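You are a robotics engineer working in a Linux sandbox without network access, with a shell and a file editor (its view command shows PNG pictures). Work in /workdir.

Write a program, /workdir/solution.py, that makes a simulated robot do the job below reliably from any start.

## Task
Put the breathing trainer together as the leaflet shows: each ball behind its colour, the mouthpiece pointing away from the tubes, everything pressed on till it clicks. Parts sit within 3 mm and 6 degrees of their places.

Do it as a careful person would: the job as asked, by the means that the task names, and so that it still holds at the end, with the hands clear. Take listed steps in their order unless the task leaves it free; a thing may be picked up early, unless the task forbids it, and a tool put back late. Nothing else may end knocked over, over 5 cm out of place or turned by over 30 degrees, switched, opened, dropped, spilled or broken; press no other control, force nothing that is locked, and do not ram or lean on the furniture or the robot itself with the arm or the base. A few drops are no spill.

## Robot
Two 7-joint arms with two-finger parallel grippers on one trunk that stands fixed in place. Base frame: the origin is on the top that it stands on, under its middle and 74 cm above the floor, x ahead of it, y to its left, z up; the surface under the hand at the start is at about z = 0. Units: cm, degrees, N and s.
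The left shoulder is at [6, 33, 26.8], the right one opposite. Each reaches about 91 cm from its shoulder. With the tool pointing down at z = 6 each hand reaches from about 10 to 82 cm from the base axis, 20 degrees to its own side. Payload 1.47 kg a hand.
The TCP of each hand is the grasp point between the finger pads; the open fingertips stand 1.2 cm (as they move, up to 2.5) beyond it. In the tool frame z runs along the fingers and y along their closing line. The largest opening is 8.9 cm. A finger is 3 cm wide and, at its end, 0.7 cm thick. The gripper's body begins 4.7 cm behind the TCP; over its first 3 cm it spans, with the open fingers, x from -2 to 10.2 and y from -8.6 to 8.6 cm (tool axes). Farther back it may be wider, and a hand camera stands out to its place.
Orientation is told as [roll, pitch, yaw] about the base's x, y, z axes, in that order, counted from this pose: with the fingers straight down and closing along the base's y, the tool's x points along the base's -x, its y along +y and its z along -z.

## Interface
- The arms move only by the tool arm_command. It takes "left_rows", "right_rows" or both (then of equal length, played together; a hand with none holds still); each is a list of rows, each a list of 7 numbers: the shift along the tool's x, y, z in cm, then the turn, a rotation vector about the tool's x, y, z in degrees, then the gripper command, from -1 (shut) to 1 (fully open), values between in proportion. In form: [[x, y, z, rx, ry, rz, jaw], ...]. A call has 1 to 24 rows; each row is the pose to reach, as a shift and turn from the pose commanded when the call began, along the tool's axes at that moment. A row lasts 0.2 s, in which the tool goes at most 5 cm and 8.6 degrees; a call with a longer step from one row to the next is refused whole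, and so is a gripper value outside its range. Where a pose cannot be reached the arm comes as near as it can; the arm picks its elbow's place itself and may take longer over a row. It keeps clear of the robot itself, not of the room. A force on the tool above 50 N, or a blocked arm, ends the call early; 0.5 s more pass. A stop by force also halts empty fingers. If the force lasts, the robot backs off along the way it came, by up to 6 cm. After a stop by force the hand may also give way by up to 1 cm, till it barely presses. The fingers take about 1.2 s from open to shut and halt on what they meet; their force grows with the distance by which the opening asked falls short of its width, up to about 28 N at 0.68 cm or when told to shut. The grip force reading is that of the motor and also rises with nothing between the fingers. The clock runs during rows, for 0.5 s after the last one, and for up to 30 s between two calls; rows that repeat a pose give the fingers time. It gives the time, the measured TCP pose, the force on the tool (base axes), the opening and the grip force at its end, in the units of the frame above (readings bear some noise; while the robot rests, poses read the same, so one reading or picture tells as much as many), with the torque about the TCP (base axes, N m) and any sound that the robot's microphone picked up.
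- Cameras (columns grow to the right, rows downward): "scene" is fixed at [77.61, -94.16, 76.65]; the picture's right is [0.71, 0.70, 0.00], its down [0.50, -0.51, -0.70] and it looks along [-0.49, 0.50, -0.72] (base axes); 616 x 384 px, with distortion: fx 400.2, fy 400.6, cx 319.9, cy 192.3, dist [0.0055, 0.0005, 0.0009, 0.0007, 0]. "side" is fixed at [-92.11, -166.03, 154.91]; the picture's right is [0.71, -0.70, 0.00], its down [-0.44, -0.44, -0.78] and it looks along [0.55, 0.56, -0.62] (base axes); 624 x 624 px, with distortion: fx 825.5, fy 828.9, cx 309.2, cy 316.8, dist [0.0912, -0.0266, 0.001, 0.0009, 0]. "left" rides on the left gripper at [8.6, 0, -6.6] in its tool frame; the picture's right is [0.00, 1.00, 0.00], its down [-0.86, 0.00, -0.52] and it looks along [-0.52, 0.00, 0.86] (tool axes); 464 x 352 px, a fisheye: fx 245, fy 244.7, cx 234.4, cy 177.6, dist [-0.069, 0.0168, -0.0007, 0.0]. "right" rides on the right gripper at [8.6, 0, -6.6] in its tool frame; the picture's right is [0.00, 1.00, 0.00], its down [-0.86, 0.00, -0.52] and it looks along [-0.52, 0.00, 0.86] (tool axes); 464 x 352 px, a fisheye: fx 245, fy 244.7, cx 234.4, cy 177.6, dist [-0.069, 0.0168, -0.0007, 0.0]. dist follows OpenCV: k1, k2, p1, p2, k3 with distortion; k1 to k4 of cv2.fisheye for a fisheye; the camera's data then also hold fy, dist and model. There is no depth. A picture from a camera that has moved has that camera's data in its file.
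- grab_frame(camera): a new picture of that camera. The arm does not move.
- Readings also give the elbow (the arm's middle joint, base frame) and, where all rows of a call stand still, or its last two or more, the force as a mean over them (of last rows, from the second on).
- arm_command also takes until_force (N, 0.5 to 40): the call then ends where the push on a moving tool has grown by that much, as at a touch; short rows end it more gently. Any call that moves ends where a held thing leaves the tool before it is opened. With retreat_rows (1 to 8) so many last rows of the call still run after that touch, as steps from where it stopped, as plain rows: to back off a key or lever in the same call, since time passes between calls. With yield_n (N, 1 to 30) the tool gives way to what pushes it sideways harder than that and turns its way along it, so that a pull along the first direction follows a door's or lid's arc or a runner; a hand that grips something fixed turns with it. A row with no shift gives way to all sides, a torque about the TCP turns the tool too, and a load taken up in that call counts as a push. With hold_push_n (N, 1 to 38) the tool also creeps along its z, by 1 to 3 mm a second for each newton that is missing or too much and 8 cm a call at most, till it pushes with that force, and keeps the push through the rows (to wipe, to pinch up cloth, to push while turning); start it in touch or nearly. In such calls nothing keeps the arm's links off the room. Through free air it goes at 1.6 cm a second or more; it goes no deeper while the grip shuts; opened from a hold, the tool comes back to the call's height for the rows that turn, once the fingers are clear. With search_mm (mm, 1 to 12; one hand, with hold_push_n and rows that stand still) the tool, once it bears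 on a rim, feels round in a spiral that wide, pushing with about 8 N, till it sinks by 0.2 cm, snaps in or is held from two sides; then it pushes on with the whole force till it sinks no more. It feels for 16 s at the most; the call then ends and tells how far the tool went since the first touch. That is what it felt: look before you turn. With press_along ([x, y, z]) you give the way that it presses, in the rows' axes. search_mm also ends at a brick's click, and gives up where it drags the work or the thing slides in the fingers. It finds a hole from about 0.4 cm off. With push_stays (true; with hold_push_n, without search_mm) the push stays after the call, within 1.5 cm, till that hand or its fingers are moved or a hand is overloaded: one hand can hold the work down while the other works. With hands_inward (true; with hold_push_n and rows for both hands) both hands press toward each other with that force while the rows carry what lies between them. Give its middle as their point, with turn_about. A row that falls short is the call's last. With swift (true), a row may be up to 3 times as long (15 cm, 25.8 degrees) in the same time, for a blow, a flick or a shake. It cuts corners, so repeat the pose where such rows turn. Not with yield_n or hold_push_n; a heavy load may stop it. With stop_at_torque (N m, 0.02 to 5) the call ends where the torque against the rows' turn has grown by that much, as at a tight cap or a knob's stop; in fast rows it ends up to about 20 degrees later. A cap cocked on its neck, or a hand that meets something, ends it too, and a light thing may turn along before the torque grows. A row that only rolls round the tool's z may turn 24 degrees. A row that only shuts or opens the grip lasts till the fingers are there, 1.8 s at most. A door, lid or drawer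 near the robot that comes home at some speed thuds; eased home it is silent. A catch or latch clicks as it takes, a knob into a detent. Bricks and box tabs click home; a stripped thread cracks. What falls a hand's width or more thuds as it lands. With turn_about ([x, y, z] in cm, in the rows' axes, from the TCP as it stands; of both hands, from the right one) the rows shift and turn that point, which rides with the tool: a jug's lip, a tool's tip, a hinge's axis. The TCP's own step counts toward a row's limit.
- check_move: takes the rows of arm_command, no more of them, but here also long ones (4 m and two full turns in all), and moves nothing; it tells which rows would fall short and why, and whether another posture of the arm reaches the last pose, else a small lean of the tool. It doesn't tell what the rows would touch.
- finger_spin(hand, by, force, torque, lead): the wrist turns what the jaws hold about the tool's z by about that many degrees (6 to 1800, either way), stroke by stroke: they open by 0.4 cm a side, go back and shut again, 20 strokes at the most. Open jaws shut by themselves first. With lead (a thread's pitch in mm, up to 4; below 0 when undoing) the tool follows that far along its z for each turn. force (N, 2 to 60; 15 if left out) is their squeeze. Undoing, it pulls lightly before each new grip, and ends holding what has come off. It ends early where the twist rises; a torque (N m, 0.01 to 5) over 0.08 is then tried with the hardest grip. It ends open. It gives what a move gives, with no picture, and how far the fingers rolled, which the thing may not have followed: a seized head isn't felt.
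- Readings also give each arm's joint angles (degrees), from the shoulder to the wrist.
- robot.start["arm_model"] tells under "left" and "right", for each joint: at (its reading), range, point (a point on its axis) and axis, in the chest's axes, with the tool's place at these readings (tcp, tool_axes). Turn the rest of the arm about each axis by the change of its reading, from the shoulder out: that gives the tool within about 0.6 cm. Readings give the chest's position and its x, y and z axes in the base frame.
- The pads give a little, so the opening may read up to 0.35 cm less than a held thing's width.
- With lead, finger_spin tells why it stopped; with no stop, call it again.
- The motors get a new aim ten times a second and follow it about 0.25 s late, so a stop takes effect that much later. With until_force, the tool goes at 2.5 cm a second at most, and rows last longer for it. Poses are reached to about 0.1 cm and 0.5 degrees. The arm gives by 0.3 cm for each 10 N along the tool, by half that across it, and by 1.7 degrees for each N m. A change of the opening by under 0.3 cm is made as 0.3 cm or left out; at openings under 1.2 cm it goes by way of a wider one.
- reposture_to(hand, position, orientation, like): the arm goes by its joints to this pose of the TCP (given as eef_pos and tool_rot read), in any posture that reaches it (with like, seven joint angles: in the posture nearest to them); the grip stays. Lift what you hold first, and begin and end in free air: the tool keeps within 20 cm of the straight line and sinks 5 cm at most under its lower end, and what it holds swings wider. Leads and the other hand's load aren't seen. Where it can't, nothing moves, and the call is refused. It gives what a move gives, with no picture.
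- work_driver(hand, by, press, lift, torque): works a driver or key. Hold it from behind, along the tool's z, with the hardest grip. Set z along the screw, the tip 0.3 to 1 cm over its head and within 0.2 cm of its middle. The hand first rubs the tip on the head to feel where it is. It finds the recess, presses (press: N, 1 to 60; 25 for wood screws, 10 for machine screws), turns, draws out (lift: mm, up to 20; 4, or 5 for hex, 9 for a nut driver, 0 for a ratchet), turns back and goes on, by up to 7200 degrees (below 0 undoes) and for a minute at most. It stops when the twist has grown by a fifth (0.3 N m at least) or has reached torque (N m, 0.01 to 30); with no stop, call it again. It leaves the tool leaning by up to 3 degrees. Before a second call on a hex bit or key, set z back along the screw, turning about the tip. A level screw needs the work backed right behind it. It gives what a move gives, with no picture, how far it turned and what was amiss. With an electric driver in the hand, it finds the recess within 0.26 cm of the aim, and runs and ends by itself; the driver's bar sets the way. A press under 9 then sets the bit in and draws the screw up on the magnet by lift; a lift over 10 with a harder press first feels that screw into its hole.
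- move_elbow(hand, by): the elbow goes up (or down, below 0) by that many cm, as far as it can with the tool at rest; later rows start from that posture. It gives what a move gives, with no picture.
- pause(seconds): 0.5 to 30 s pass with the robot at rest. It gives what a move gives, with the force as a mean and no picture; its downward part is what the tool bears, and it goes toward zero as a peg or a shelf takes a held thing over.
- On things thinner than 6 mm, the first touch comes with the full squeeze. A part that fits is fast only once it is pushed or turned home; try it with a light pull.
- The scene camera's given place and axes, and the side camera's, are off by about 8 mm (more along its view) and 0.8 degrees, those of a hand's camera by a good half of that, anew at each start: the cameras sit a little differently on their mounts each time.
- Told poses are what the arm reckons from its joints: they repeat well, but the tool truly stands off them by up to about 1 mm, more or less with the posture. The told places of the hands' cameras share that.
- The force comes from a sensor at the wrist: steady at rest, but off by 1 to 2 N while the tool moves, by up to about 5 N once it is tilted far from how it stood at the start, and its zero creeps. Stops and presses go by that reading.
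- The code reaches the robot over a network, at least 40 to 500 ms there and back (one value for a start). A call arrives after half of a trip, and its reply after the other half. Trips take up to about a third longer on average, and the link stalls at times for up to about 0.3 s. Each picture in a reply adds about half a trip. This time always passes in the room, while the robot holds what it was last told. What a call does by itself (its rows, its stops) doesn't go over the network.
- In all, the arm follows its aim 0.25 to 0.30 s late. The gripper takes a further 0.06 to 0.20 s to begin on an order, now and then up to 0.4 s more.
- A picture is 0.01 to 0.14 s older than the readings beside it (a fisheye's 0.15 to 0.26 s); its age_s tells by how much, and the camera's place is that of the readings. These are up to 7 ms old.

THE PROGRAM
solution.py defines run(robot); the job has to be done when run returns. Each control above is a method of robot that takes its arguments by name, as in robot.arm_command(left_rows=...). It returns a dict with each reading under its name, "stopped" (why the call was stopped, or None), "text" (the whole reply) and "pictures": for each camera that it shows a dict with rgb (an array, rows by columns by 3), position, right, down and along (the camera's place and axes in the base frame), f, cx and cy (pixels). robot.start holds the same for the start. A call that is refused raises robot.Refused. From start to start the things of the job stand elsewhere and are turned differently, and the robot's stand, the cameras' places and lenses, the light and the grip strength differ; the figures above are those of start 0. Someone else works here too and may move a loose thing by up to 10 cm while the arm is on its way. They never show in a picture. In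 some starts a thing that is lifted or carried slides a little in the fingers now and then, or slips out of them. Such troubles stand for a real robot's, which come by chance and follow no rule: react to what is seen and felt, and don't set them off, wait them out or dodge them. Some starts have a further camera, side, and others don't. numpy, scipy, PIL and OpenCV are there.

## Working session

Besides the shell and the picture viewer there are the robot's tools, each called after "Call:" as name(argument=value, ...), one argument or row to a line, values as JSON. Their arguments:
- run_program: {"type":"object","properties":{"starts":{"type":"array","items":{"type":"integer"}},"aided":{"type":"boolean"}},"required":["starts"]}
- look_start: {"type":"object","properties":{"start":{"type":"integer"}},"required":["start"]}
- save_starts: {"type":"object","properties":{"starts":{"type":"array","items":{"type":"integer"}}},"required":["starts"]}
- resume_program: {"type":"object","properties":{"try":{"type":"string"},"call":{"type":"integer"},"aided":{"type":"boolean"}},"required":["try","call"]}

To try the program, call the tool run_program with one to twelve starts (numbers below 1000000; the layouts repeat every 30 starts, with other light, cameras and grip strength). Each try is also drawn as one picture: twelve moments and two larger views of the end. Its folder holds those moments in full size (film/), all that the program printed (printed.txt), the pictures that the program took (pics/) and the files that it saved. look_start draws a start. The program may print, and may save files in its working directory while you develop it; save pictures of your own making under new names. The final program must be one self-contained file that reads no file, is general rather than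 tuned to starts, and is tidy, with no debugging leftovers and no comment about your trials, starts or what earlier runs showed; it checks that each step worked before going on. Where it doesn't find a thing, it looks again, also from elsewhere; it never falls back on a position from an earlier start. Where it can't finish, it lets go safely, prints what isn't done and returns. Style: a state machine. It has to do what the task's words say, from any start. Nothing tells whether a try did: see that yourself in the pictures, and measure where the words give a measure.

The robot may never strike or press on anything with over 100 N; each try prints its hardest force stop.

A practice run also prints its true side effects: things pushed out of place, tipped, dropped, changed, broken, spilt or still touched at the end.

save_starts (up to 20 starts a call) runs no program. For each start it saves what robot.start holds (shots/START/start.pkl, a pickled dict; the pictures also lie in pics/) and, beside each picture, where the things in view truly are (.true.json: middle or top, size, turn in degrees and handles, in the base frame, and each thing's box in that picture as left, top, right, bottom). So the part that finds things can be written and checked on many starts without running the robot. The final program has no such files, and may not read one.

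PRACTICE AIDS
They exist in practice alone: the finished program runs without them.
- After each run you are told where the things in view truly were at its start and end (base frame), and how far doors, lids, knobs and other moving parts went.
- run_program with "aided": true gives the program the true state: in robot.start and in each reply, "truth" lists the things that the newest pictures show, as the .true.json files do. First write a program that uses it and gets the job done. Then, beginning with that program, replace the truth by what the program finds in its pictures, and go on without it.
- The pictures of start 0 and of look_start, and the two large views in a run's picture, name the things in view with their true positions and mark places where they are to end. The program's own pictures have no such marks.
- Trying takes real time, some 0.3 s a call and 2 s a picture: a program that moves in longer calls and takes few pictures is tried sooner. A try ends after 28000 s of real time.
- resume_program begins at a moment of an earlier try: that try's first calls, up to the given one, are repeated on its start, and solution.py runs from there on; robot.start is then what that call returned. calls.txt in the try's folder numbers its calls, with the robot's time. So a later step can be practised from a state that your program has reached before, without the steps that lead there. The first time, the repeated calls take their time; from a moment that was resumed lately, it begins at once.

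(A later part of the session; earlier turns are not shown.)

Call:
run_program(
  starts=[233,240,241,242,243,244,245,246,247,248,249,250],
)

```text
start 233: the program ran to its end; ended at 859 s after 436 calls; force stops 0; side effects: none; picture: runs/044_start233/film.png
truly, at the start (base frame, cm): trainer base middle [38.6, -41.1, 6.9], turned 100.0 degrees; red ball middle [18.7, -39.7, 1.7], turned -171.0 degrees; yellow ball middle [16.8, -27.8, 1.7], turned -171.0 degrees; green ball middle [17.7, -33.7, 1.7], turned -171.0 degrees; clear tube middle [24.7, -26.5, 6.4], turned -171.0 degrees; clear tube middle [25.6, -32.5, 6.4], turned -171.0 degrees; clear tube middle [26.6, -38.4, 6.4], turned -171.0 degrees; trainer cover middle [15.4, -76.7, 0.9], turned -174.0 degrees; air filter middle [15.9, -51.6, 1.9], turned -81.0 degrees; mouthpiece middle [34.6, -55.3, 1.2], turned 11.0 degrees; blue lead middle [38.5, -5.3, 0.2]; red lead middle [38.4, 3.7, 0.2]; blue plug middle [23.7, -3.0, 0.6], turned -90.0 degrees; blue plug middle [23.7, -7.6, 0.6], turned -90.0 degrees; red plug middle [23.7, 1.4, 0.6], turned -90.0 degrees; red plug middle [23.7, 6.0, 0.6], turned -90.0 degrees
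truly, at the end (base frame, cm): trainer base middle [38.7, -38.8, 6.9], turned -92.0 degrees; red ball middle [41.3, -34.0, 2.7], turned -107.0 degrees; yellow ball middle [41.2, -37.8, 2.7], turned 121.0 degrees; green ball middle [41.0, -41.6, 2.7], turned 116.0 degrees; clear tube middle [41.0, -41.6, 7.4], turned 73.0 degrees; clear tube middle [41.1, -37.8, 7.4], turned -62.0 degrees; clear tube middle [41.3, -34.0, 7.4], turned -158.0 degrees; trainer cover middle [41.1, -38.9, 13.4], turned -92.0 degrees; air filter middle [35.6, -43.6, 3.5], turned -142.0 degrees; mouthpiece middle [34.5, -43.6, 6.0], turned -90.0 degrees; peg drainer middle [21.6, -33.1, 1.0], turned -81.0 degrees; leaflet middle [58.8, -47.5, 13.3], turned -87.0 degrees; filter holder middle [27.0, -59.0, 0.5], turned -90.0 degrees; blue plug middle [23.7, -7.6, 0.6], turned -90.0 degrees; blue lead middle [38.5, -5.3, 0.2]; blue plug middle [23.7, -3.0, 0.6], turned -90.0 degrees
pick: the cover is not where it was
All steps are made.

start 240: the program ran to its end; ended at 624 s after 394 calls; force stops 0; side effects: none; picture: runs/044_start240/film.png
truly, at the start (base frame, cm): trainer base middle [25.7, -48.5, 6.9], turned -41.0 degrees; red ball middle [23.8, -30.8, 1.7], turned 169.0 degrees; yellow ball middle [26.1, -19.0, 1.7], turned 169.0 degrees; green ball middle [26.1, -26.5, 1.7], turned -137.0 degrees; clear tube middle [34.0, -20.6, 6.4], turned 169.0 degrees; clear tube middle [32.8, -26.4, 6.4], turned 169.0 degrees; clear tube middle [31.6, -32.3, 6.4], turned 169.0 degrees; trainer cover middle [45.5, -78.9, 0.9], turned 68.0 degrees; air filter middle [19.5, -65.4, 1.9], turned -168.0 degrees; mouthpiece middle [24.2, -75.7, 1.2], turned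 -62.0 degrees; blue lead middle [38.4, -10.3, 0.2]; red lead middle [38.4, -1.3, 0.2]; blue plug middle [23.7, -8.0, 0.6], turned -90.0 degrees; red plug middle [23.7, -3.6, 0.6], turned -90.0 degrees; blue plug middle [23.7, -12.6, 0.6], turned -90.0 degrees; filter holder middle [27.0, -64.0, 0.5], turned -90.0 degrees
truly, at the end (base frame, cm): trainer base middle [18.3, -43.2, 6.9], turned -40.0 degrees; red ball middle [16.2, -38.3, 2.7], turned 122.0 degrees; yellow ball middle [19.1, -40.7, 2.7], turned 92.0 degrees; green ball middle [21.9, -43.2, 2.7], turned 180.0 degrees; clear tube middle [21.9, -43.1, 7.4], turned 95.0 degrees; clear tube middle [19.0, -40.7, 7.4], turned 80.0 degrees; clear tube middle [16.1, -38.3, 7.4], turned -174.0 degrees; trainer cover middle [19.9, -41.4, 13.4], turned -40.0 degrees; air filter middle [20.1, -48.6, 3.5], turned 62.0 degrees; mouthpiece middle [19.4, -49.4, 6.0], turned -39.0 degrees; filter holder middle [27.0, -64.0, 0.5], turned -90.0 degrees; peg drainer middle [28.8, -25.7, 1.0], turned -101.0 degrees; leaflet middle [55.4, -45.8, 13.3], turned -99.0 degrees; blue plug middle [23.7, -12.6, 0.6], turned -90.0 degrees; blue plug middle [23.7, -8.0, 0.6], turned -90.0 degrees
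study_base: the base is not where it was
All steps are made.

start 241: the program ran to its end; ended at 563 s after 342 calls; force stops 0; side effects: none; picture: runs/044_start241/film.png
truly, at the start (base frame, cm): trainer base middle [15.2, -50.3, 6.9], turned -56.0 degrees; red ball middle [26.8, -30.6, 1.7], turned 151.0 degrees; yellow ball middle [32.6, -20.1, 1.7], turned 151.0 degrees; green ball middle [29.7, -25.4, 1.7], turned 151.0 degrees; clear tube middle [39.6, -24.0, 6.4], turned 151.0 degrees; clear tube middle [36.7, -29.3, 6.4], turned 151.0 degrees; clear tube middle [33.8, -34.5, 6.4], turned 151.0 degrees; trainer cover middle [33.4, -53.0, 0.9], turned 72.0 degrees; air filter middle [19.8, -63.8, 1.9], turned 168.0 degrees; mouthpiece middle [33.2, -72.8, 1.6], turned -99.0 degrees; red lead middle [38.4, -1.3, 0.2]; blue lead middle [38.5, -10.3, 0.2]; red plug middle [23.7, -3.6, 0.6], turned -90.0 degrees; blue plug middle [23.7, -8.0, 0.6], turned -90.0 degrees; red plug middle [23.7, 1.0, 0.6], turned -90.0 degrees; blue plug middle [23.7, -12.6, 0.6], turned -90.0 degrees
truly, at the end (base frame, cm): trainer base middle [15.2, -50.3, 6.9], turned -56.0 degrees; red ball middle [14.4, -45.0, 2.7], turned 102.0 degrees; yellow ball middle [16.7, -48.0, 2.7], turned -164.0 degrees; green ball middle [18.7, -51.2, 2.7], turned 92.0 degrees; clear tube middle [18.7, -51.2, 7.4], turned 20.0 degrees; clear tube middle [16.6, -48.0, 7.4], turned 79.0 degrees; clear tube middle [14.4, -44.9, 7.4], turned 79.0 degrees; trainer cover middle [17.2, -48.9, 13.4], turned -55.0 degrees; air filter middle [15.4, -56.0, 3.5], turned 97.0 degrees; mouthpiece middle [14.6, -56.6, 6.0], turned -56.0 degrees; filter holder middle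 [27.0, -64.0, 0.5], turned -90.0 degrees; peg drainer middle [33.2, -27.3, 1.0], turned -119.0 degrees
All steps are made.

start 242: the program ran to its end; ended at 654 s after 400 calls; force stops 0; side effects: none; picture: runs/044_start242/film.png
truly, at the start (base frame, cm): trainer base middle [16.8, -8.2, 6.9], turned 12.0 degrees; red ball middle [21.9, 7.5, 1.7], turned -149.0 degrees; yellow ball middle [15.7, 17.8, 1.7], turned -149.0 degrees; green ball middle [18.8, 12.6, 1.7], turned -149.0 degrees; clear tube middle [22.6, 21.9, 6.4], turned -149.0 degrees; clear tube middle [25.7, 16.7, 6.4], turned -149.0 degrees; clear tube middle [28.8, 11.6, 6.4], turned -149.0 degrees; trainer cover middle [28.4, -25.0, 0.9], turned 89.0 degrees; air filter middle [2.2, -15.9, 1.9], turned 179.0 degrees; mouthpiece middle [16.4, -20.8, 1.2], turned 8.0 degrees; leaflet middle [49.9, -15.1, 13.3], turned -91.0 degrees; blue lead middle [33.5, 34.7, 0.2]; red lead middle [33.4, 43.7, 0.2]; blue plug middle [18.7, 32.4, 0.6], turned -90.0 degrees; blue plug middle [18.7, 37.0, 0.6], turned -90.0 degrees; peg drainer middle [22.3, 14.7, 1.0], turned -59.0 degrees
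truly, at the end (base frame, cm): trainer base middle [16.9, -8.3, 6.9], turned 11.0 degrees; red ball middle [11.7, -6.8, 2.7], turned 107.0 degrees; yellow ball middle [15.4, -6.1, 2.7], turned 126.0 degrees; green ball middle [19.2, -5.4, 2.7], turned -134.0 degrees; clear tube middle [19.1, -5.4, 7.4], turned 56.0 degrees; clear tube middle [15.4, -6.1, 7.4], turned -80.0 degrees; clear tube middle [11.7, -6.8, 7.4], turned -169.0 degrees; trainer cover middle [16.5, -5.9, 13.4], turned 12.0 degrees; air filter middle [22.2, -10.3, 3.5], turned -19.0 degrees; mouthpiece middle [22.4, -11.3, 6.0], turned 10.0 degrees; filter holder middle [22.0, -19.0, 0.5], turned -90.0 degrees; leaflet middle [49.9, -15.1, 13.3], turned -91.0 degrees; peg drainer middle [22.2, 14.5, 1.0], turned -60.0 degrees
pick: the cover is not where it was
All steps are made. The last look could not confirm: tube behind the yellow dot, tube behind the green dot.

start 243: the program ran to its end; ended at 644 s after 321 calls; force stops 0; side effects: none; picture: runs/044_start243/film.png
truly, at the start (base frame, cm): trainer base middle [22.2, -49.2, 6.9], turned -36.0 degrees; red ball middle [28.9, -31.8, 1.7], turned 176.0 degrees; yellow ball middle [29.7, -19.8, 1.7], turned 176.0 degrees; green ball middle [30.5, -27.9, 1.7], turned 69.0 degrees; clear tube middle [37.7, -20.4, 6.4], turned 176.0 degrees; clear tube middle [37.3, -26.4, 6.4], turned 176.0 degrees; clear tube middle [36.9, -32.3, 6.4], turned 176.0 degrees; trainer cover middle [39.6, -76.0, 0.9], turned -180.0 degrees; air filter middle [38.7, -47.1, 1.9], turned -98.0 degrees; mouthpiece middle [20.6, -76.2, 1.6], turned -82.0 degrees; red lead middle [38.4, -1.3, 0.2]; lead chart middle [59.1, 16.0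, 8.9], turned -90.0 degrees; blue lead middle [38.5, -10.3, 0.2]; red plug middle [23.7, 1.0, 0.6], turned -90.0 degrees; red plug middle [23.7, -3.6, 0.6], turned -90.0 degrees; pad board middle [30.5, 16.0, 1.4], turned -90.0 degrees
truly, at the end (base frame, cm): trainer base middle [22.2, -49.5, 6.9], turned -37.0 degrees; red ball middle [19.8, -44.7, 2.7], turned 101.0 degrees; yellow ball middle [22.8, -46.9, 2.7], turned 175.0 degrees; green ball middle [25.8, -49.1, 2.7], turned 144.0 degrees; clear tube middle [25.8, -49.2, 7.4], turned 129.0 degrees; clear tube middle [22.8, -46.9, 7.4], turned 83.0 degrees; clear tube middle [19.8, -44.7, 7.4], turned 173.0 degrees; trainer cover middle [23.7, -47.6, 13.4], turned -37.0 degrees; air filter middle [24.3, -54.8, 3.5], turned -150.0 degrees; mouthpiece middle [23.7, -55.6, 6.0], turned -38.0 degrees; filter holder middle [27.0, -64.0, 0.5], turned -90.0 degrees; peg drainer middle [33.3, -26.1, 1.0], turned -94.0 degrees; leaflet middle [56.5, -45.4, 13.3], turned -96.0 degrees
All steps are made.

start 244: the program ran to its end; ended at 829 s after 478 calls; force stops 0; side effects: none; picture: runs/044_start244/film.png
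truly, at the start (base frame, cm): trainer base middle [22.8, -51.0, 6.9], turned 17.0 degrees; red ball middle [17.1, -30.8, 1.7], turned -180.0 degrees; yellow ball middle [15.2, -17.6, 1.7], turned -167.0 degrees; green ball middle [17.1, -24.8, 1.7], turned -180.0 degrees; clear tube middle [25.0, -18.8, 6.4], turned -180.0 degrees; clear tube middle [25.1, -24.8, 6.4], turned -180.0 degrees; clear tube middle [25.1, -30.8, 6.4], turned -180.0 degrees; trainer cover middle [43.9, -75.1, 0.9], turned 154.0 degrees; air filter middle [36.9, -61.5, 1.9], turned 159.0 degrees; mouthpiece middle [14.1, -71.0, 1.6], turned -95.0 degrees; blue lead middle [38.5, -10.3, 0.2]; red lead middle [38.4, -1.3, 0.2]; blue plug middle [23.7, -8.0, 0.6], turned -90.0 degrees; red plug middle [23.7, -3.6, 0.6], turned -90.0 degrees; blue plug middle [23.7, -12.6, 0.6], turned -90.0 degrees; red plug middle [23.7, 1.0, 0.6], turned -90.0 degrees
truly, at the end (base frame, cm): trainer base middle [23.1, -51.0, 6.9], turned 17.0 degrees; red ball middle [17.7, -50.2, 2.7], turned -144.0 degrees; yellow ball middle [21.4, -49.1, 2.7], turned -30.0 degrees; green ball middle [24.9, -47.9, 2.7], turned -178.0 degrees; clear tube middle [25.0, -47.9, 7.4], turned 2.0 degrees; clear tube middle [21.3, -49.0, 7.4], turned 152.0 degrees; clear tube middle [17.7, -50.1, 7.4], turned 153.0 degrees; trainer cover middle [22.4, -48.7, 13.4], turned 17.0 degrees; air filter middle [28.5, -52.5, 3.5], turned 146.0 degrees; mouthpiece middle [28.8, -53.5, 6.0], turned 15.0 degrees; filter holder middle [27.0, -64.0, 0.5], turned -90.0 degrees; leaflet middle [58.0, -42.8, 13.3], turned -88.0 degrees; peg drainer middle [20.9, -24.8, 1.0], turned -89.0 degrees
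feel: a part has come loose
square_up: the mouthpiece is not in its seat
pick: the mouthpiece has shifted
square_up: the mouthpiece is not in its seat
All steps are made.

start 245: the program ran to its end; ended at 857 s after 459 calls; force stops 0; side effects: none; picture: runs/044_start245/film.png
truly, at the start (base frame, cm): trainer base middle [16.9, -15.5, 6.9], turned 76.0 degrees; red ball middle [11.2, 2.4, 1.7], turned 175.0 degrees; yellow ball middle [12.2, 14.4, 1.7], turned 175.0 degrees; green ball middle [11.7, 8.4, 1.7], turned 175.0 degrees; clear tube middle [20.1, 13.7, 6.4], turned 175.0 degrees; clear tube middle [19.6, 7.7, 6.4], turned 175.0 degrees; clear tube middle [19.1, 1.7, 6.4], turned 175.0 degrees; trainer cover middle [38.4, -10.9, 0.9], turned 78.0 degrees; air filter middle [28.9, -28.1, 1.9], turned -111.0 degrees; mouthpiece middle [11.9, -41.1, 1.2], turned 112.0 degrees; leaflet middle [54.6, -15.5, 13.3], turned -91.0 degrees; filter holder middle [22.0, -29.0, 0.5], turned -90.0 degrees; blue lead middle [33.5, 24.7, 0.2]; peg drainer middle [15.7, 8.1, 1.0], turned -95.0 degrees; blue plug middle [18.7, 22.4, 0.6], turned -90.0 degrees; red lead middle [33.4, 33.7, 0.2]
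truly, at the end (base frame, cm): trainer base middle [17.2, -15.1, 6.9], turned 75.0 degrees; red ball middle [13.7, -19.1, 2.7], turned -142.0 degrees; yellow ball middle [14.7, -15.5, 2.7], turned -101.0 degrees; green ball middle [15.6, -11.8, 2.7], turned -110.0 degrees; clear tube middle [15.6, -11.8, 7.4], turned 121.0 degrees; clear tube middle [14.6, -15.5, 7.4], turned -46.0 degrees; clear tube middle [13.6, -19.2, 7.4], turned 30.0 degrees; trainer cover middle [14.9, -14.4, 13.4], turned 75.0 degrees; air filter middle [21.4, -11.2, 3.5], turned -171.0 degrees; mouthpiece middle [22.4, -11.5, 6.0], turned 74.0 degrees; filter holder middle [22.0, -29.0, 0.5], turned -90.0 degrees; peg drainer middle [15.7, 8.0, 1.0], turned -95.0 degrees; leaflet middle [54.6, -15.5, 13.3], turned -91.0 degrees; blue plug middle [18.7, 22.4, 0.6], turned -90.0 degrees
All steps are made.

start 246: the program ran to its end; ended at 1206 s after 633 calls; force stops 0; side effects: breath yellow on the floor; breath green on the floor; picture: runs/044_start246/film.png
truly, at the start (base frame, cm): trainer base middle [30.3, -47.3, 6.9], turned 95.0 degrees; red ball middle [16.9, -29.6, 1.7], turned 150.0 degrees; yellow ball middle [22.8, -19.2, 1.7], turned 150.0 degrees; green ball middle [19.8, -24.4, 1.7], turned 150.0 degrees; clear tube middle [29.8, -23.2, 6.4], turned 150.0 degrees; clear tube middle [26.8, -28.4, 6.4], turned 150.0 degrees; clear tube middle [23.8, -33.6, 6.4], turned 150.0 degrees; trainer cover middle [44.8, -69.3, 0.9], turned -88.0 degrees; air filter middle [17.1, -48.3, 1.9], turned -22.0 degrees; mouthpiece middle [27.1, -71.9, 1.6], turned -72.0 degrees; blue lead middle [38.4, -10.3, 0.2]; red lead middle [38.4, -1.3, 0.2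]; blue plug middle [23.7, -8.0, 0.6], turned -90.0 degrees; red plug middle [23.7, -3.6, 0.6], turned -90.0 degrees; blue plug middle [23.7, -12.6, 0.6], turned -90.0 degrees; red plug middle [23.7, 1.0, 0.6], turned -90.0 degrees
truly, at the end (base frame, cm): trainer base middle [32.9, -45.0, 6.9], turned -90.0 degrees; red ball middle [35.2, -40.2, 2.7], turned 85.0 degrees; yellow ball middle [32.5, -107.9, -72.9], turned -118.0 degrees; green ball middle [-29.8, -5.3, -72.9], turned -28.0 degrees; clear tube middle [35.3, -43.9, 7.4], turned -165.0 degrees; clear tube middle [35.3, -47.7, 7.4], turned 62.0 degrees; clear tube middle [35.3, -40.1, 7.4], turned 135.0 degrees; trainer cover middle [44.9, -69.3, 0.9], turned -88.0 degrees; air filter middle [17.1, -48.4, 1.9], turned -27.0 degrees; mouthpiece middle [27.1, -71.9, 1.6], turned -72.0 degrees; filter holder middle [27.0, -64.0, 0.5], turned -90.0 degrees
carry: the part slipped out of the fingers
pick: the yellow ball is not where it was
find: the yellow ball is nowhere to be seen
find: the yellow ball is nowhere to be seen
find: the yellow ball is nowhere to be seen
Not done: yellow ball, green ball, cover, filter, mouthpiece

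start 247: the program ran to its end; ended at 712 s after 432 calls; force stops 0; side effects: none; picture: runs/044_start247/film.png
truly, at the start (base frame, cm): trainer base middle [30.0, -4.5, 6.9], turned 179.0 degrees; red ball middle [23.0, 6.0, 1.7], turned 180.0 degrees; yellow ball middle [23.0, 18.0, 1.7], turned 180.0 degrees; green ball middle [23.0, 12.0, 1.7], turned 180.0 degrees; clear tube middle [31.0, 18.0, 6.4], turned 180.0 degrees; clear tube middle [31.0, 12.0, 6.4], turned 180.0 degrees; clear tube middle [31.0, 6.0, 6.4], turned 180.0 degrees; trainer cover middle [38.2, -24.1, 0.9], turned -104.0 degrees; air filter middle [11.5, -7.5, 1.9], turned -80.0 degrees; mouthpiece middle [21.4, -16.3, 1.2], turned 101.0 degrees; leaflet middle [59.3, -19.5, 13.3], turned -92.0 degrees; peg drainer middle [27.0, 12.0, 1.0], turned -90.0 degrees; blue lead middle [38.5, 29.7, 0.2]; blue plug middle [23.7, 27.4, 0.6], turned -90.0 degrees; blue plug middle [23.7, 32.0, 0.6], turned -90.0 degrees; red plug middle [23.7, 36.4, 0.6], turned -90.0 degrees
truly, at the end (base frame, cm): trainer base middle [30.4, -4.9, 6.9], turned 180.0 degrees; red ball middle [35.2, -7.2, 2.7], turned 120.0 degrees; yellow ball middle [31.4, -7.2, 2.7], turned -32.0 degrees; green ball middle [27.7, -7.3, 2.7], turned -17.0 degrees; clear tube middle [31.5, -7.3, 7.4], turned -31.0 degrees; clear tube middle [35.3, -7.3, 7.4], turned 0.0 degrees; clear tube middle [27.7, -7.2, 7.4], turned 164.0 degrees; trainer cover middle [30.4, -7.3, 13.4], turned 180.0 degrees; air filter middle [25.6, -1.8, 3.5], turned 4.0 degrees; mouthpiece middle [25.6, -0.8, 6.0], turned 180.0 degrees; peg drainer middle [27.0, 12.0, 1.0], turned -90.0 degrees; filter holder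 middle [27.0, -24.0, 0.5], turned -90.0 degrees; blue plug middle [23.7, 27.4, 0.6], turned -90.0 degrees; leaflet middle [59.3, -19.5, 13.3], turned -92.0 degrees; blue lead middle [38.5, 29.7, 0.2]; blue plug middle [23.7, 32.0, 0.6], turned -90.0 degrees
pick: the part slipped out of the fingers
All steps are made. The last look could not confirm: tube behind the yellow dot, tube behind the green dot.

start 248: the program ran to its end; ended at 574 s after 373 calls; force stops 0; side effects: none; picture: runs/044_start248/film.png
truly, at the start (base frame, cm): trainer base middle [23.1, -46.0, 6.9], turned -63.0 degrees; red ball middle [26.9, -26.8, 1.7], turned 171.0 degrees; yellow ball middle [28.8, -15.0, 1.7], turned 171.0 degrees; green ball middle [27.9, -20.9, 1.7], turned 171.0 degrees; clear tube middle [36.7, -16.3, 6.4], turned 171.0 degrees; clear tube middle [35.8, -22.2, 6.4], turned 171.0 degrees; clear tube middle [34.8, -28.1, 6.4], turned 171.0 degrees; trainer cover middle [38.7, -56.2, 0.9], turned -81.0 degrees; air filter middle [17.5, -65.1, 1.9], turned -111.0 degrees; mouthpiece middle [24.6, -70.4, 1.2], turned -117.0 degrees; blue lead middle [38.5, -5.3, 0.2]; red lead middle [38.4, 3.7, 0.2]; lead chart middle [59.1, 21.0, 8.9], turned -90.0 degrees; blue plug middle [23.7, -3.0, 0.6], turned -90.0 degrees; red plug middle [23.7, 1.4, 0.6], turned -90.0 degrees; blue plug middle [23.7, -7.6, 0.6], turned -90.0 degrees
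truly, at the end (base frame, cm): trainer base middle [23.2, -45.8, 6.9], turned -63.0 degrees; red ball middle [23.1, -40.4, 2.7], turned -122.0 degrees; yellow ball middle [24.9, -43.8, 2.7], turned -100.0 degrees; green ball middle [26.6, -47.2, 2.7], turned 37.0 degrees; clear tube middle [26.5, -47.2, 7.4], turned 161.0 degrees; clear tube middle [24.8, -43.8, 7.4], turned 69.0 degrees; clear tube middle [23.1, -40.4, 7.4], turned -176.0 degrees; trainer cover middle [25.3, -44.8, 13.4], turned -63.0 degrees; air filter middle [22.7, -51.5, 3.5], turned 125.0 degrees; mouthpiece middle [21.7, -52.0, 6.0], turned -62.0 degrees; filter holder middle [27.0, -59.0, 0.5], turned -90.0 degrees; leaflet middle [55.2, -50.9, 13.3], turned -86.0 degrees; peg drainer middle [31.8, -21.6, 1.0], turned -99.0 degrees
All steps are made.

start 249: the program ran to its end; ended at 617 s after 331 calls; force stops 0; side effects: none; picture: runs/044_start249/film.png
truly, at the start (base frame, cm): trainer base middle [22.6, -32.0, 6.9], turned 85.0 degrees; red ball middle [16.5, -17.9, 1.7], turned -159.0 degrees; yellow ball middle [12.2, -6.7, 1.7], turned -159.0 degrees; green ball middle [14.7, -15.4, 1.7], turned -11.0 degrees; clear tube middle [19.7, -3.8, 6.4], turned -159.0 degrees; clear tube middle [21.8, -9.4, 6.4], turned -159.0 degrees; clear tube middle [24.0, -15.1, 6.4], turned -159.0 degrees; trainer cover middle [36.3, -60.6, 0.9], turned -17.0 degrees; air filter middle [33.0, -28.7, 1.9], turned 46.0 degrees; mouthpiece middle [20.1, -60.1, 1.6], turned -52.0 degrees; filter holder middle [22.0, -49.0, 0.5], turned -90.0 degrees; leaflet middle [53.0, -25.3, 13.3], turned -95.0 degrees; blue lead middle [33.5, 4.7, 0.2]; red lead middle [33.4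, 13.7, 0.2]; blue plug middle [18.7, 2.4, 0.6], turned -90.0 degrees; peg drainer middle [18.1, -10.9, 1.0], turned -69.0 degrees
truly, at the end (base frame, cm): trainer base middle [22.3, -32.0, 6.9], turned 85.0 degrees; red ball middle [19.6, -36.6, 2.7], turned 81.0 degrees; yellow ball middle [19.9, -32.8, 2.7], turned 92.0 degrees; green ball middle [20.2, -29.1, 2.7], turned -3.0 degrees; clear tube middle [20.1, -29.1, 7.4], turned -141.0 degrees; clear tube middle [19.8, -32.9, 7.4], turned 160.0 degrees; clear tube middle [19.5, -36.7, 7.4], turned 99.0 degrees; trainer cover middle [19.9, -31.8, 13.4], turned 86.0 degrees; air filter middle [25.7, -27.4, 3.5], turned 156.0 degrees; mouthpiece middle [26.7, -27.5, 6.0], turned 85.0 degrees; peg drainer middle [18.7, -11.2, 1.0], turned -68.0 degrees; filter holder middle [22.0, -49.0, 0.5], turned -90.0 degrees; leaflet middle [53.0, -25.3, 13.3], turned -95.0 degrees; blue plug middle [18.7, 2.4, 0.6], turned -90.0 degrees; blue lead middle [33.5, 4.7, 0.2]; blue plug middle [18.7, 7.0, 0.6], turned -90.0 degrees
All steps are made.

start 250: the program ran to its end; ended at 774 s after 381 calls; force stops 0; side effects: none; picture: runs/044_start250/film.png
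truly, at the start (base frame, cm): trainer base middle [36.4, -42.7, 6.9], turned 14.0 degrees; red ball middle [18.7, -28.0, 1.7], turned -175.0 degrees; yellow ball middle [17.8, -16.0, 1.7], turned -175.0 degrees; green ball middle [18.3, -22.0, 1.7], turned -175.0 degrees; clear tube middle [25.8, -15.4, 6.4], turned -175.0 degrees; clear tube middle [26.2, -21.4, 6.4], turned -175.0 degrees; clear tube middle [26.7, -27.4, 6.4], turned -175.0 degrees; trainer cover middle [35.8, -64.9, 0.9], turned -112.0 degrees; air filter middle [21.7, -43.4, 1.9], turned -31.0 degrees; mouthpiece middle [27.2, -65.8, 1.6], turned -77.0 degrees; blue lead middle [38.5, -0.3, 0.2]; red lead middle [38.4, 8.7, 0.2]; blue plug middle [23.7, -2.6, 0.6], turned -90.0 degrees; blue plug middle [23.7, 2.0, 0.6], turned -90.0 degrees; red plug middle [23.7, 6.4, 0.6], turned -90.0 degrees; leaflet middle [59.5, -33.0, 13.3], turned -92.0 degrees
truly, at the end (base frame, cm): trainer base middle [36.4, -42.6, 6.9], turned 14.0 degrees; red ball middle [31.0, -41.5, 2.7], turned 93.0 degrees; yellow ball middle [34.8, -40.5, 2.7], turned 15.0 degrees; green ball middle [38.5, -39.6, 2.7], turned -155.0 degrees; clear tube middle [34.8, -40.6, 7.4], turned -76.0 degrees; clear tube middle [31.1, -41.5, 7.4], turned 180.0 degrees; clear tube middle [38.5, -39.6, 7.4], turned 144.0 degrees; trainer cover middle [35.8, -40.3, 13.4], turned 14.0 degrees; air filter middle [41.8, -44.4, 3.5], turned 11.0 degrees; mouthpiece middle [42.0, -45.4, 6.0], turned 13.0 degrees; filter holder middle [27.0, -54.0, 0.5], turned -90.0 degrees; leaflet middle [59.5, -33.0, 13.3], turned -92.0 degrees; peg drainer middle [22.2, -21.7, 1.0], turned -86.0 degrees
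pick: the part slipped out of the fingers
pick: the cover is not where it was
pick: the part slipped out of the fingers
All steps are made.
```

```bash
cd /workdir; python3 dev/sum.py 044 600; grep -n -B32 -A22 "slipped" runs/044_start246/log.txt | cut -c1-220
```

```text
044_start233 F | bas> V | bas> | tub t0.08 P0.00* | tub t0.13 P-0.01* | tub t0.11 P0.02* | red | yel | gre | cov !!cover is not where it was@263 F | cov t0.15 P0.03* | fil t0.14 t0.06* V | mou> | mou> | mou t0.52 SLID P0.05* END
044_start240 !!base is not where it was@35 F F | tub t0.08 P0.01* | tub t0.12 P0.02* | tub t0.10 P0.01* | red | yel | gre | cov t0.14 P0.02* | fil t0.16 P0.05* V | mou> | mou t0.60 P0.05* END
044_start241 F | tub t0.11 P-0.03* | tub t0.60 t0.11 P-0.01* | tub t0.64 t0.49 t0.05 P-0.05* | red | yel | gre | cov t0.18 P0.07* | fil t1.10 t0.14 P0.04* | mou t0.49 SLID P-0.10* END
044_start242 F | tub t0.10 P-0.01* | tub t0.10 P0.01* | tub t0.10 P-0.03* | red SLID | yel | gre | cov !!cover is not where it was@225 F | cov t0.15 P0.05* V | fil t1.01 t0.18 P0.06* V | mou> V | mou t0.52 SLID P0.06* END
044_start243 F | tub t0.11 P-0.02* | tub t0.10 P0.05* | tub t0.12 P0.03* | red SLID | yel | gre | cov t0.14 P0.05* F | fil t0.15 P0.03* | mou t0.58 SLID P-0.24* END
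044_start244 F | tub t0.11 P0.03* | tub t0.08 P0.03* | tub t0.57 t0.12 P-0.01* | red | yel | gre | cov !!POP@257 t0.45 !!a part has come loose@257 P15.56* P15.54 P15.54 | cov t0.14 P0.03* | fil t0.17 P0.05* | mou t0.93 SLID t0.42 SLID !!mouthpiece is not in its seat@387 | mou !!mouthpiece has shifted@404 | mou t1.32 t1.20 t0.98 !!mouthpiece is not in its seat@449 SLID t0.36 P-0.18* END
044_start245 F | tub t0.67 t0.07 P-0.06* | tub t0.09 P-0.04* | tub t0.68 t0.09 P0.03* | red | yel | gre | cov t0.41 t0.15 P0.03* | fil t0.17 P0.08* V | mou> V | mou> | mou> SLID | mou> | mou t0.74 t0.55 SLID P0.07* END
044_start246 F | bas> V | bas> SLID | tub t0.11 P0.02* | tub | tub t0.04 P-0.07* F V | tub> | tub> | tub t0.08 P-0.04* | red | yel !!yellow ball is not where it was@288 F !!yellow ball is nowhere to be seen@402 F !!yellow ball is nowhere to be seen@517 F !!yellow ball is nowhere to be seen@632
044_start247 F | tub t0.11 P-0.02* | tub t0.12 P0.03* F | tub t0.14 P-0.00* | red SLID | yel | gre | cov F | cov t0.13 P0.08* | fil SLID t0.17 P0.05* V | mou> | mou> | mou t0.72 SLID t0.56 P0.03* END
044_start248 F | tub SLID t0.56 t0.09 P-0.03* | tub t0.67 t0.08 P-0.03* | tub t0.10 P0.02* | red | yel | gre | cov t0.14 P0.03* | fil t0.14 P0.06* V | mou> | mou SLID t-0.23 SLID P-0.54 P-1.00* END
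044_start249 F | tub t0.14 P0.03* | tub t0.10 P-0.01* | tub t0.07 P-0.04* | red | yel SLID | gre | cov t0.16 P0.05* | fil SLID t0.16 P0.06* | mou t0.73 SLID t0.53 SLID P0.01* END
044_start250 F | tub | tub t0.05 P-0.05* | tub t0.10 P-0.03* F | tub t0.10 P0.00* | red | yel SLID | gre | cov !!cover is not where it was@251 F | cov F | cov t0.16 P0.04* | fil SLID t0.18 P0.05* | mou SLID t0.58 SLID P0.00* END
30-CARRY call 63 t 144.4 cpu 43
31-   hold same 0.92 at [30.09 -47.15 13.81] n 65
32-SET_DOWN call 67 t 152.9 cpu 44
33-   hold (1, 0.26) 0.68/218 saw [0.04 -0.00 0.20 0.00 -4.06 -0.03] SLID [0.04 -0.00 0.20 0.00 -4.06 -0.03] gap 2.59 at [32.91 -45.36 13.25] n 69
34-   hold (1, 0.67) 0.70/216 saw [0.04 0.00 0.00 0.00 -0.31 -0.00]  gap 2.59 at [32.96 -45.06 8.83] n 72
35-CHOOSE call 76 t 167.7 cpu 44
36-   plan ('tube', True, 'lean 11>11 cost 1.0', '[23.75 -33.61 0.65]', '[35.40 -40.10 1.65]')
37-PICK call 76 t 167.7 cpu 49
38-   track tube True 0.68/38 at [23.69 -33.57 6.40]
39-   track tube True 0.90/59 0.78/96 0.76/97 at [23.77 -33.58 6.40]
40-   closed 2.69 28.4 [0.2, -0.1, 0.3]
41-   hold0 0.93/66 0.92 bias [0.18 -0.07 -0.05 -0.20 0.01 0.04] at [23.65 -33.63 6.42]
42-CARRY call 89 t 196.9 cpu 49
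43-   hold same 0.98 at [23.63 -33.70 21.85] n 91
44-ALIGN call 92 t 200.5 cpu 49
45-   hold same 0.90 at [35.25 -40.16 21.78] n 94
46-   track base True 0.99/185 0.99/185 at [32.97 -45.05 6.85]
47-   hold same 0.94 at [35.26 -40.25 9.47] n 97
48-   track base True 0.93/228 0.92/415 0.94/415 at [33.03 -45.08 6.85]
49-FEEL call 97 t None cpu 49
50-   bear 0 short [-0.01 -0.02 0.11] cop [0.52 1.03] F [-1.6, 0.1, 7.1]  n 100
51-PRESS_ON call 100 t 217.1 cpu 49
52-   sink True [0.26 14.90] short [0.10 0.01 0.02] F [0.1, -0.8, 0.4] ['heard: snap'] n 101
53-CHOOSE call 103 t 223.4 cpu 49
54-   plan ('tube', True, 'lean 0>0 cost 0.6', '[26.69 -28.36 0.65]', '[35.42 -43.97 1.65]')
55-PICK call 103 t 223.4 cpu 55
56-   track tube True 0.56/36 at [26.67 -28.35 6.40]
57-   track tube True 0.73/59 0.66/95 0.65/95 at [26.74 -28.37 6.40]
58-   closed 2.69 27.8 [-0.5, -0.2, 0.2]
59-   hold0 0.99/66 0.98 bias [0.18 -0.07 0.00 0.25 -0.14 -0.00] at [26.59 -28.45 6.40]
60-CARRY call 116 t 251.8 cpu 55
61-   hold same 0.96 at [26.62 -28.52 21.84] n 118
62:   !! Trouble the part slipped out of the fingers | call 119 tool [32.78 -36.07 27.20] gap 0.0 stopped (right hand): the held thing left the tool; the commanded pose is now the measured one [-0.2, 0.4, -0.1]
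63-RECOVER call 119 t 255.7 cpu 55
64-CHOOSE call 119 t 255.7 cpu 55
65-CHECK call 119 t 255.7 cpu 55
66-   track base True 0.87/224 0.87/226 at [32.94 -45.10 6.85]
67-   inseat tube behind the yellow dot False 0.17/100 [0.06 0.06 0.20 -0.14 -0.84 -0.00] at [35.41 -43.98 7.60]
68-   track base True 0.98/205 0.93/205 at [32.90 -45.10 6.85]
69-   inseat tube behind the yellow dot False 0.04/97 [0.07 -0.09 -0.03 -0.65 -0.37 0.00] at [35.28 -44.03 7.37]
70-CHOOSE call 125 t None cpu 56
71-   plan ('tube', True, 'lean 0>0 cost 0.1', '[29.73 -23.15 0.65]', '[35.30 -43.99 1.65]')
72-PICK call 125 t None cpu 63
73-   track tube True 0.68/37 at [29.78 -23.13 6.40]
74-   track tube True 0.78/59 0.74/96 0.74/96 at [29.78 -23.12 6.40]
75-   closed 2.71 27.7 [-0.1, 0.0, 0.2]
76-   hold0 0.95/66 0.94 bias [0.17 -0.08 -0.02 -0.20 -0.24 0.00] at [29.70 -23.21 6.40]
77-CARRY call 138 t 301.0 cpu 63
78-   hold same 0.65 at [29.63 -23.19 21.72] n 140
79-ALIGN call 141 t 305.8 cpu 63
80-   hold same 0.88 at [35.20 -44.11 21.70] n 143
81-   track base True 1.00/152 1.00/152 at [32.94 -45.05 6.85]
82-   hold same 0.67 at [35.34 -43.98 9.45] n 146
83-   track base True 0.95/138 0.96/290 0.97/290 at [32.92 -45.05 6.85]
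84-FEEL call 146 t None cpu 63
```

```bash
cd /workdir; cat src/c_arm.py
```

```text
# ---------------------------------------------------------------- driving the arm

READING_TO_TOOL = np.diag([-1.0, 1.0, -1.0])
# The left arm folds up and turns round to the back, where it leaves the right one the most room.
LEFT_ARM_WAY = (
    {"position": [26.0, 58.0, 42.0], "orientation": [0.0, 0.0, -120.0]},
    {"position": [1.7, 57.0, 46.0], "orientation": [0.0, 0.0, -80.0], "like": [-100, -45, 0, 120, 0, 105, 0]},
    {"position": [-33.0, 47.0, 46.0], "orientation": [0.0, 0.0, -20.0], "like": [-160, -8, 0, 85, 0, 105, 0]})
START_HEIGHT = 38.0
MOST_ROWS = 24
TOUCH = 6.0
GIVE = 0.05


class NoWay(Trouble):
    """The arm cannot get to a posture."""


def tool_pose(reading, hand):
    turn = Rotation.from_euler("xyz", reading[hand + "_tool_rot"], degrees=True).as_matrix()
    return pose(reading[hand + "_eef_pos"], turn @ READING_TO_TOOL)


def straight_rows(step, jaw, pace):
    count = int(max(norm(step[:3]) / pace, norm(step[3:]) / 6)) + 1
    return [[*map(float, step * (row + 1) / count), jaw] for row in range(count)]


class Arm:
    """The right arm and its latest readings. While it holds a part, every call checks the hold."""

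    def __init__(self, robot):
        self.robot = robot
        self.jaw = 1.0
        self.held_width = None
        self.clicked = False
        self.popped = False
        self._note(robot.start)

    def _note(self, reply):
        self.tool = tool_pose(reply, "right")
        self.joints = np.array(reply["right_joint angles"], float)
        self.gap = reply["right_finger_gap"]
        self.force = np.array(reply["right_ft_force"], float)
        self.torque = np.array(reply["right_torque"], float) * 100
        self.clicked |= bool(re.search(r"heard:.*(snap|click)", reply.get("text", "")))
        self.popped |= bool(re.search(r"heard:.*pop", reply.get("text", "")))
        if self.held_width and self.gap < self.held_width - 0.7:
            self.held_width = None
            raise Trouble("the part slipped out of the fingers")
        return not reply.get("stopped")

    def _command(self, rows, **options):
        return self._note(self.robot.arm_command(right_rows=rows, **options))

    def rise_and_park_left(self):
        for hand in ("left", "right"):
            tool = tool_pose(self.robot.start, hand)
            rise = step_between(tool, shifted(tool, UP * max(START_HEIGHT - tool[2, 3], 0)))
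            self._note(self.robot.arm_command(**{hand + "_rows": straight_rows(rise, 1.0, 2.5)}))
        for station in LEFT_ARM_WAY:
            self._note(self.robot.reposture_to(hand="left", **station))

    def glide(self, goal, touch=None, pace=2.0):
        """Goes straight to a pose; False if a touch or a block ended the move."""
        options = {"until_force": touch} if touch else {}
        for _ in range(4):
            rows = straight_rows(step_between(self.tool, goal), self.jaw, pace)
            if not self._command(rows[:MOST_ROWS], **options):
                return False
            if len(rows) <= MOST_ROWS:
                break
        return True

    def reach(self, goal, touch=None, within=0.25, tip=(0, 0, 0)):
        """Goes straight to a pose and makes sure that a point of the tool, its tip, is there."""
        target = apply(goal, tip)
        for _ in range(4):
            if not self.glide(goal, touch):
                raise Trouble("the hand met something on its way")
            miss, twist = target - apply(self.tool, tip), norm(step_between(self.tool, goal)[3:])
            if twist < 0.9:
                if norm(miss) < within:
                    return
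                goal = shifted(self.tool, miss)
        if norm(miss) > within + 0.25 or twist > 2.5:
            raise Trouble("the arm fell short of a pose")

    def land(self, goal):
        """Comes down gently on a pose; a light touch just short of it will do."""
        if self.glide(goal, TOUCH):
            self.reach(goal, TOUCH, within=0.15)
        elif apart(self.tool, goal) < 0.35:
            self.ease_off()
        else:
            raise Trouble("the hand met something on its way down")

    def sink(self, depth, force):
        """Goes slowly straight down till it pushes with a force; False if it met none within the depth."""
        step = step_between(self.tool, shifted(self.tool, -UP * (depth + force * GIVE)))
        pace = max(0.08, norm(step) / (MOST_ROWS - 1))
        return not self._command(straight_rows(step, self.jaw, pace), until_force=force)

    def bear_down(self, depth, tip):
        """Leans lightly on what lies below. Tells where it bears, as a level step from a point of the tool."""
        floor, free_force, free_torque = self.tool[2, 3] - depth, self.force, self.torque
        self.sink(depth, 2.5)
        for _ in range(8):
            push = self.force[2] - free_force[2]
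            if push > TOUCH or self.clicked or self.tool[2, 3] < floor:
                break
            self.glide(shifted(self.tool, -UP * (TOUCH + 2 - push) * GIVE * 0.8))
        force = self.force - free_force
        torque = self.torque - free_torque - np.cross(self.tool[:3, :3] @ tip, force)
        return np.array([-torque[1], torque[0]]) / max(force[2], TOUCH)

    def ease_off(self):
        """Rises till the hand no longer presses."""
        for _ in range(3):
            if self.force[2] > 3:
                self.glide(shifted(self.tool, UP * (self.force[2] - 1) * GIVE * 0.7))

    def swing(self, joints):
        """Goes by the joints to a posture; False if the robot finds no way."""
        tool = link_poses(joints)[7]
        angles = Rotation.from_matrix(tool[:3, :3] @ READING_TO_TOOL).as_euler("xyz", degrees=True)
        try:
            reply = self.robot.reposture_to(hand="right", position=tool[:3, 3].tolist(),
                                            orientation=angles.tolist(), like=joints.tolist())
        except self.robot.Refused:
            return False
        if not self._note(reply):
            raise Trouble("the arm was stopped in mid-swing")
        return True

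    def open_to(self, gap):
        self.held_width = None
        self.jaw = float(min(gap / WIDEST_GAP, 1) * 2 - 1)
        self._command([[0, 0, 0, 0, 0, 0, self.jaw]] * 2)

    def close_on(self, width):
        self.jaw = -1.0
        self._command([[0, 0, 0, 0, 0, 0, self.jaw]] * 3)
        if not width - 0.5 < self.gap < width + 0.3:
            raise Trouble(f"the fingers closed to {self.gap:.1f} cm, not {width:.1f}")
        self.held_width = self.gap

    def wait(self, seconds):
        self._note(self.robot.pause(seconds=seconds))

    def picture(self):
        self.wait(0.5)
        return self.robot.grab_frame(camera="right")["pictures"]["right"]
```

```bash
cd /workdir; sed -n 84,185p runs/044_start246/log.txt | cut -c1-220; ls runs/044_start246/film
```

```text
FEEL call 146 t None cpu 63
   bear 0 short [0.10 -0.08 0.04] cop [1.02 2.72] F [-0.9, 0.3, 6.3]  n 151
PRESS_ON call 151 t 323.7 cpu 63
   sink True [0.19 15.70] short [0.11 -0.04 -0.07] F [0.1, -0.3, 0.7] ['heard: snap'] n 152
CHOOSE call 154 t 330.3 cpu 63
FIND call 154 t 330.3 cpu 63
   spot tube 2 views [1.00 1.00 1.00 1.00 1.00]  ['at [28.44 -26.31 2.00]']
CHOOSE call 160 t None cpu 65
VERIFY call 160 t None cpu 65
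   spot tube 3 views [0.67 0.65 0.64 0.62 0.20]  ['at [28.44 -26.31 2.00]']
   study tube True 3 views [0.72 0.69 0.69 0.66 0.64]  at [28.44 -26.31 2.00]
CHOOSE call 169 t None cpu 66
   plan ('tube', False, 'lean 0>14 cost 16.9', '[25.09 -21.64 2.05]', '[15.00 -8.75 1.35]')
PICK call 169 t None cpu 73
   track tube True 0.76/152 at [28.44 -26.32 2.00]
   track tube True 0.82/192 0.78/344 0.79/344 at [28.41 -26.32 2.00]
   closed 2.71 28.0 [0.0, 0.1, 0.2]
   hold0 0.83/81 0.80 bias [0.07 -0.06 -0.02 -0.00 -0.26 -0.13] at [28.42 -26.36 2.01]
CARRY call 182 t 388.1 cpu 73
   hold same 0.59 at [28.41 -26.35 17.40] n 184
SET_DOWN call 186 t 397.8 cpu 73
   hold same 0.83 at [14.87 -2.97 17.39] n 188
   hold same 0.85 at [14.93 -3.00 3.32] n 191
CHOOSE call 195 t 415.9 cpu 73
   plan ('tube', False, 'lean 40>50 cost 10.3', '[15.00 -8.75 1.35]', '[15.00 -3.00 0.00]')
PICK call 195 t 415.9 cpu 85
   track tube True 0.64/125 at [14.46 -2.92 1.35]
   track tube True 0.75/180 0.71/306 0.69/305 at [14.50 -2.97 1.35]
   closed 2.71 27.9 [0.4, -1.0, 0.7]
   hold0 0.50/60 0.40 bias [0.21 0.04 0.16 0.03 -0.02 0.04] at [14.40 -3.05 1.37]
CARRY call 209 t 455.6 cpu 86
   hold same 0.23 at [14.44 -3.01 17.39] n 211
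SET_DOWN call 213 t 462.1 cpu 86
   hold same 0.18 at [14.98 -3.10 21.72] n 215
   hold same 0.25 at [15.03 -3.02 7.68] n 218
CHOOSE call 222 t 480.1 cpu 86
   plan ('tube', True, 'lean 0>0 cost 0.4', '[15.00 -3.00 0.00]', '[35.32 -47.75 1.65]')
PICK call 222 t 480.1 cpu 93
   track tube True 0.71/35 at [14.87 -2.85 5.75]
   track tube True 0.87/60 0.77/94 0.76/95 at [14.94 -2.89 5.75]
   closed 2.81 27.5 [-0.4, 0.2, 0.2]
   hold0 0.88/71 0.89 bias [0.18 -0.08 -0.07 -0.12 0.12 -0.00] at [14.79 -2.90 5.75]
CARRY call 235 t 513.4 cpu 93
   hold same 0.89 at [14.85 -2.97 21.82] n 237
ALIGN call 238 t 518.3 cpu 93
   hold same 0.91 at [35.22 -47.70 21.76] n 240
   track base True 0.99/140 1.00/139 at [32.82 -45.06 6.85]
   hold same 0.93 at [35.05 -47.70 9.49] n 243
   track base True 0.78/135 0.95/274 0.95/275 at [32.83 -45.07 6.85]
FEEL call 243 t None cpu 93
   bear 0 short [0.06 0.01 0.08] cop [-0.60 1.09] F [-1.4, 0.5, 6.3]  n 249
PRESS_ON call 249 t 538.0 cpu 93
   sink True [0.23 15.70] short [0.05 0.02 -0.04] F [-0.4, -0.2, 0.2] ['heard: snap'] n 250
CHOOSE call 252 t 544.5 cpu 93
   plan ('red ball', True, 'lean 31>0 cost 5.4', '[16.74 -29.63 1.70]', '[35.20 -40.16 14.20]')
PICK call 252 t 544.5 cpu 94
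   track red ball True 1.00/30 at [16.78 -29.55 1.70]
   track red ball True 0.98/53 0.99/83 0.99/83 at [16.85 -29.57 1.70]
   closed 2.28 27.5 [0.0, -0.8, 0.0]
   hold0 0.52/54 0.14 bias [0.00 0.00 0.00 0.00 0.00 0.00] at [16.73 -29.65 1.72]
CARRY call 266 t 569.4 cpu 94
   hold same 0.24 at [16.74 -29.66 17.05] n 268
ALIGN call 270 t 574.8 cpu 94
   hold same 0.39 at [35.06 -40.15 17.71] n 272
   track base True 0.97/123 0.99/123 at [32.81 -45.08 6.85]
   hold same 0.41 at [34.98 -40.14 15.58] n 275
   track base True 0.98/115 0.98/237 0.99/239 at [32.79 -45.09 6.85]
DROP_IN call 275 t None cpu 95
   hold same 0.44 at [34.99 -40.17 14.25] n 279
   track base True 0.94/117 0.94/117 at [32.80 -45.13 6.85]
CHECK call 281 t 587.8 cpu 95
   track base True 0.87/211 0.88/211 at [32.80 -45.08 6.85]
   inseat red ball True [0.32] at [35.19 -40.17 2.70]
CHOOSE call 284 t None cpu 95
   plan ('yellow ball', True, 'lean 11>0 cost 3.1', '[22.76 -19.22 1.70]', '[35.20 -43.97 14.20]')
PICK call 284 t None cpu 96
   track yellow ball False -0.00/27 at [22.76 -19.22 1.70]
   !! Trouble the yellow ball is not where it was | call 288 tool [23.11 -19.04 18.89] gap 3.67 None None
RECOVER call 288 t None cpu 96
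CHOOSE call 288 t None cpu 96
FIND call 288 t None cpu 96
   spot yellow ball 2 views [0.94 0.93 0.00 0.00 0.00]  []
   spot green ball 2 views [0.00 0.00 0.00 0.00 0.00]  []
   spot yellow ball 2 views [0.95 0.95 0.00 0.00 0.00]  []
   spot green ball 2 views [0.00 0.00 0.00 0.00 0.00]  []
   spot yellow ball 2 views [0.85 0.65 0.00 0.00 0.00]  []
   spot green ball 2 views [0.00 0.00 0.00 0.00 0.00]  []
   spot yellow ball 2 views [1.00 0.90 0.00 0.00 0.00]  []
   spot green ball 2 views [0.00 0.00 0.00 0.00 0.00]  []
   spot yellow ball 6 views [0.98 0.98 0.98 0.97 0.92]  []
   spot green ball 6 views [0.56 0.53 0.52 0.50 0.47]  []
   spot yellow ball 1 views [0.99 0.00 0.00 0.00 0.00]  []
   spot green ball 1 views [0.00 0.00 0.00 0.00 -0.00]  []
   spot yellow ball 1 views [0.95 0.25 0.20 0.19 0.19]  []
   spot green ball 1 views [0.00 0.00 0.00 -0.00 -0.00]  []
   spot yellow ball 1 views [0.00 0.00 0.00 0.00 0.00]  []
   spot green ball 1 views [0.00 0.00 0.00 0.00 0.00]  []
   spot yellow ball 1 views [0.00 0.00 0.00 0.00 0.00]  []
   spot green ball 1 views [0.00 0.00 0.00 0.00 -0.00]  []
   spot yellow ball 1 views [1.00 0.94 0.00 0.00 0.00]  []
   spot green ball 1 views [0.00 0.00 0.00 0.00 -0.00]  []
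   spot yellow ball 1 views [0.00 0.00 0.00 0.00 0.00]  []
00_0s.png
01_41s.png
02_83s.png
03_151s.png
04_220s.png
05_313s.png
06_388s.png
07_543s.png
08_748s.png
09_975s.png
10_1082s.png
11_1206s.png
```

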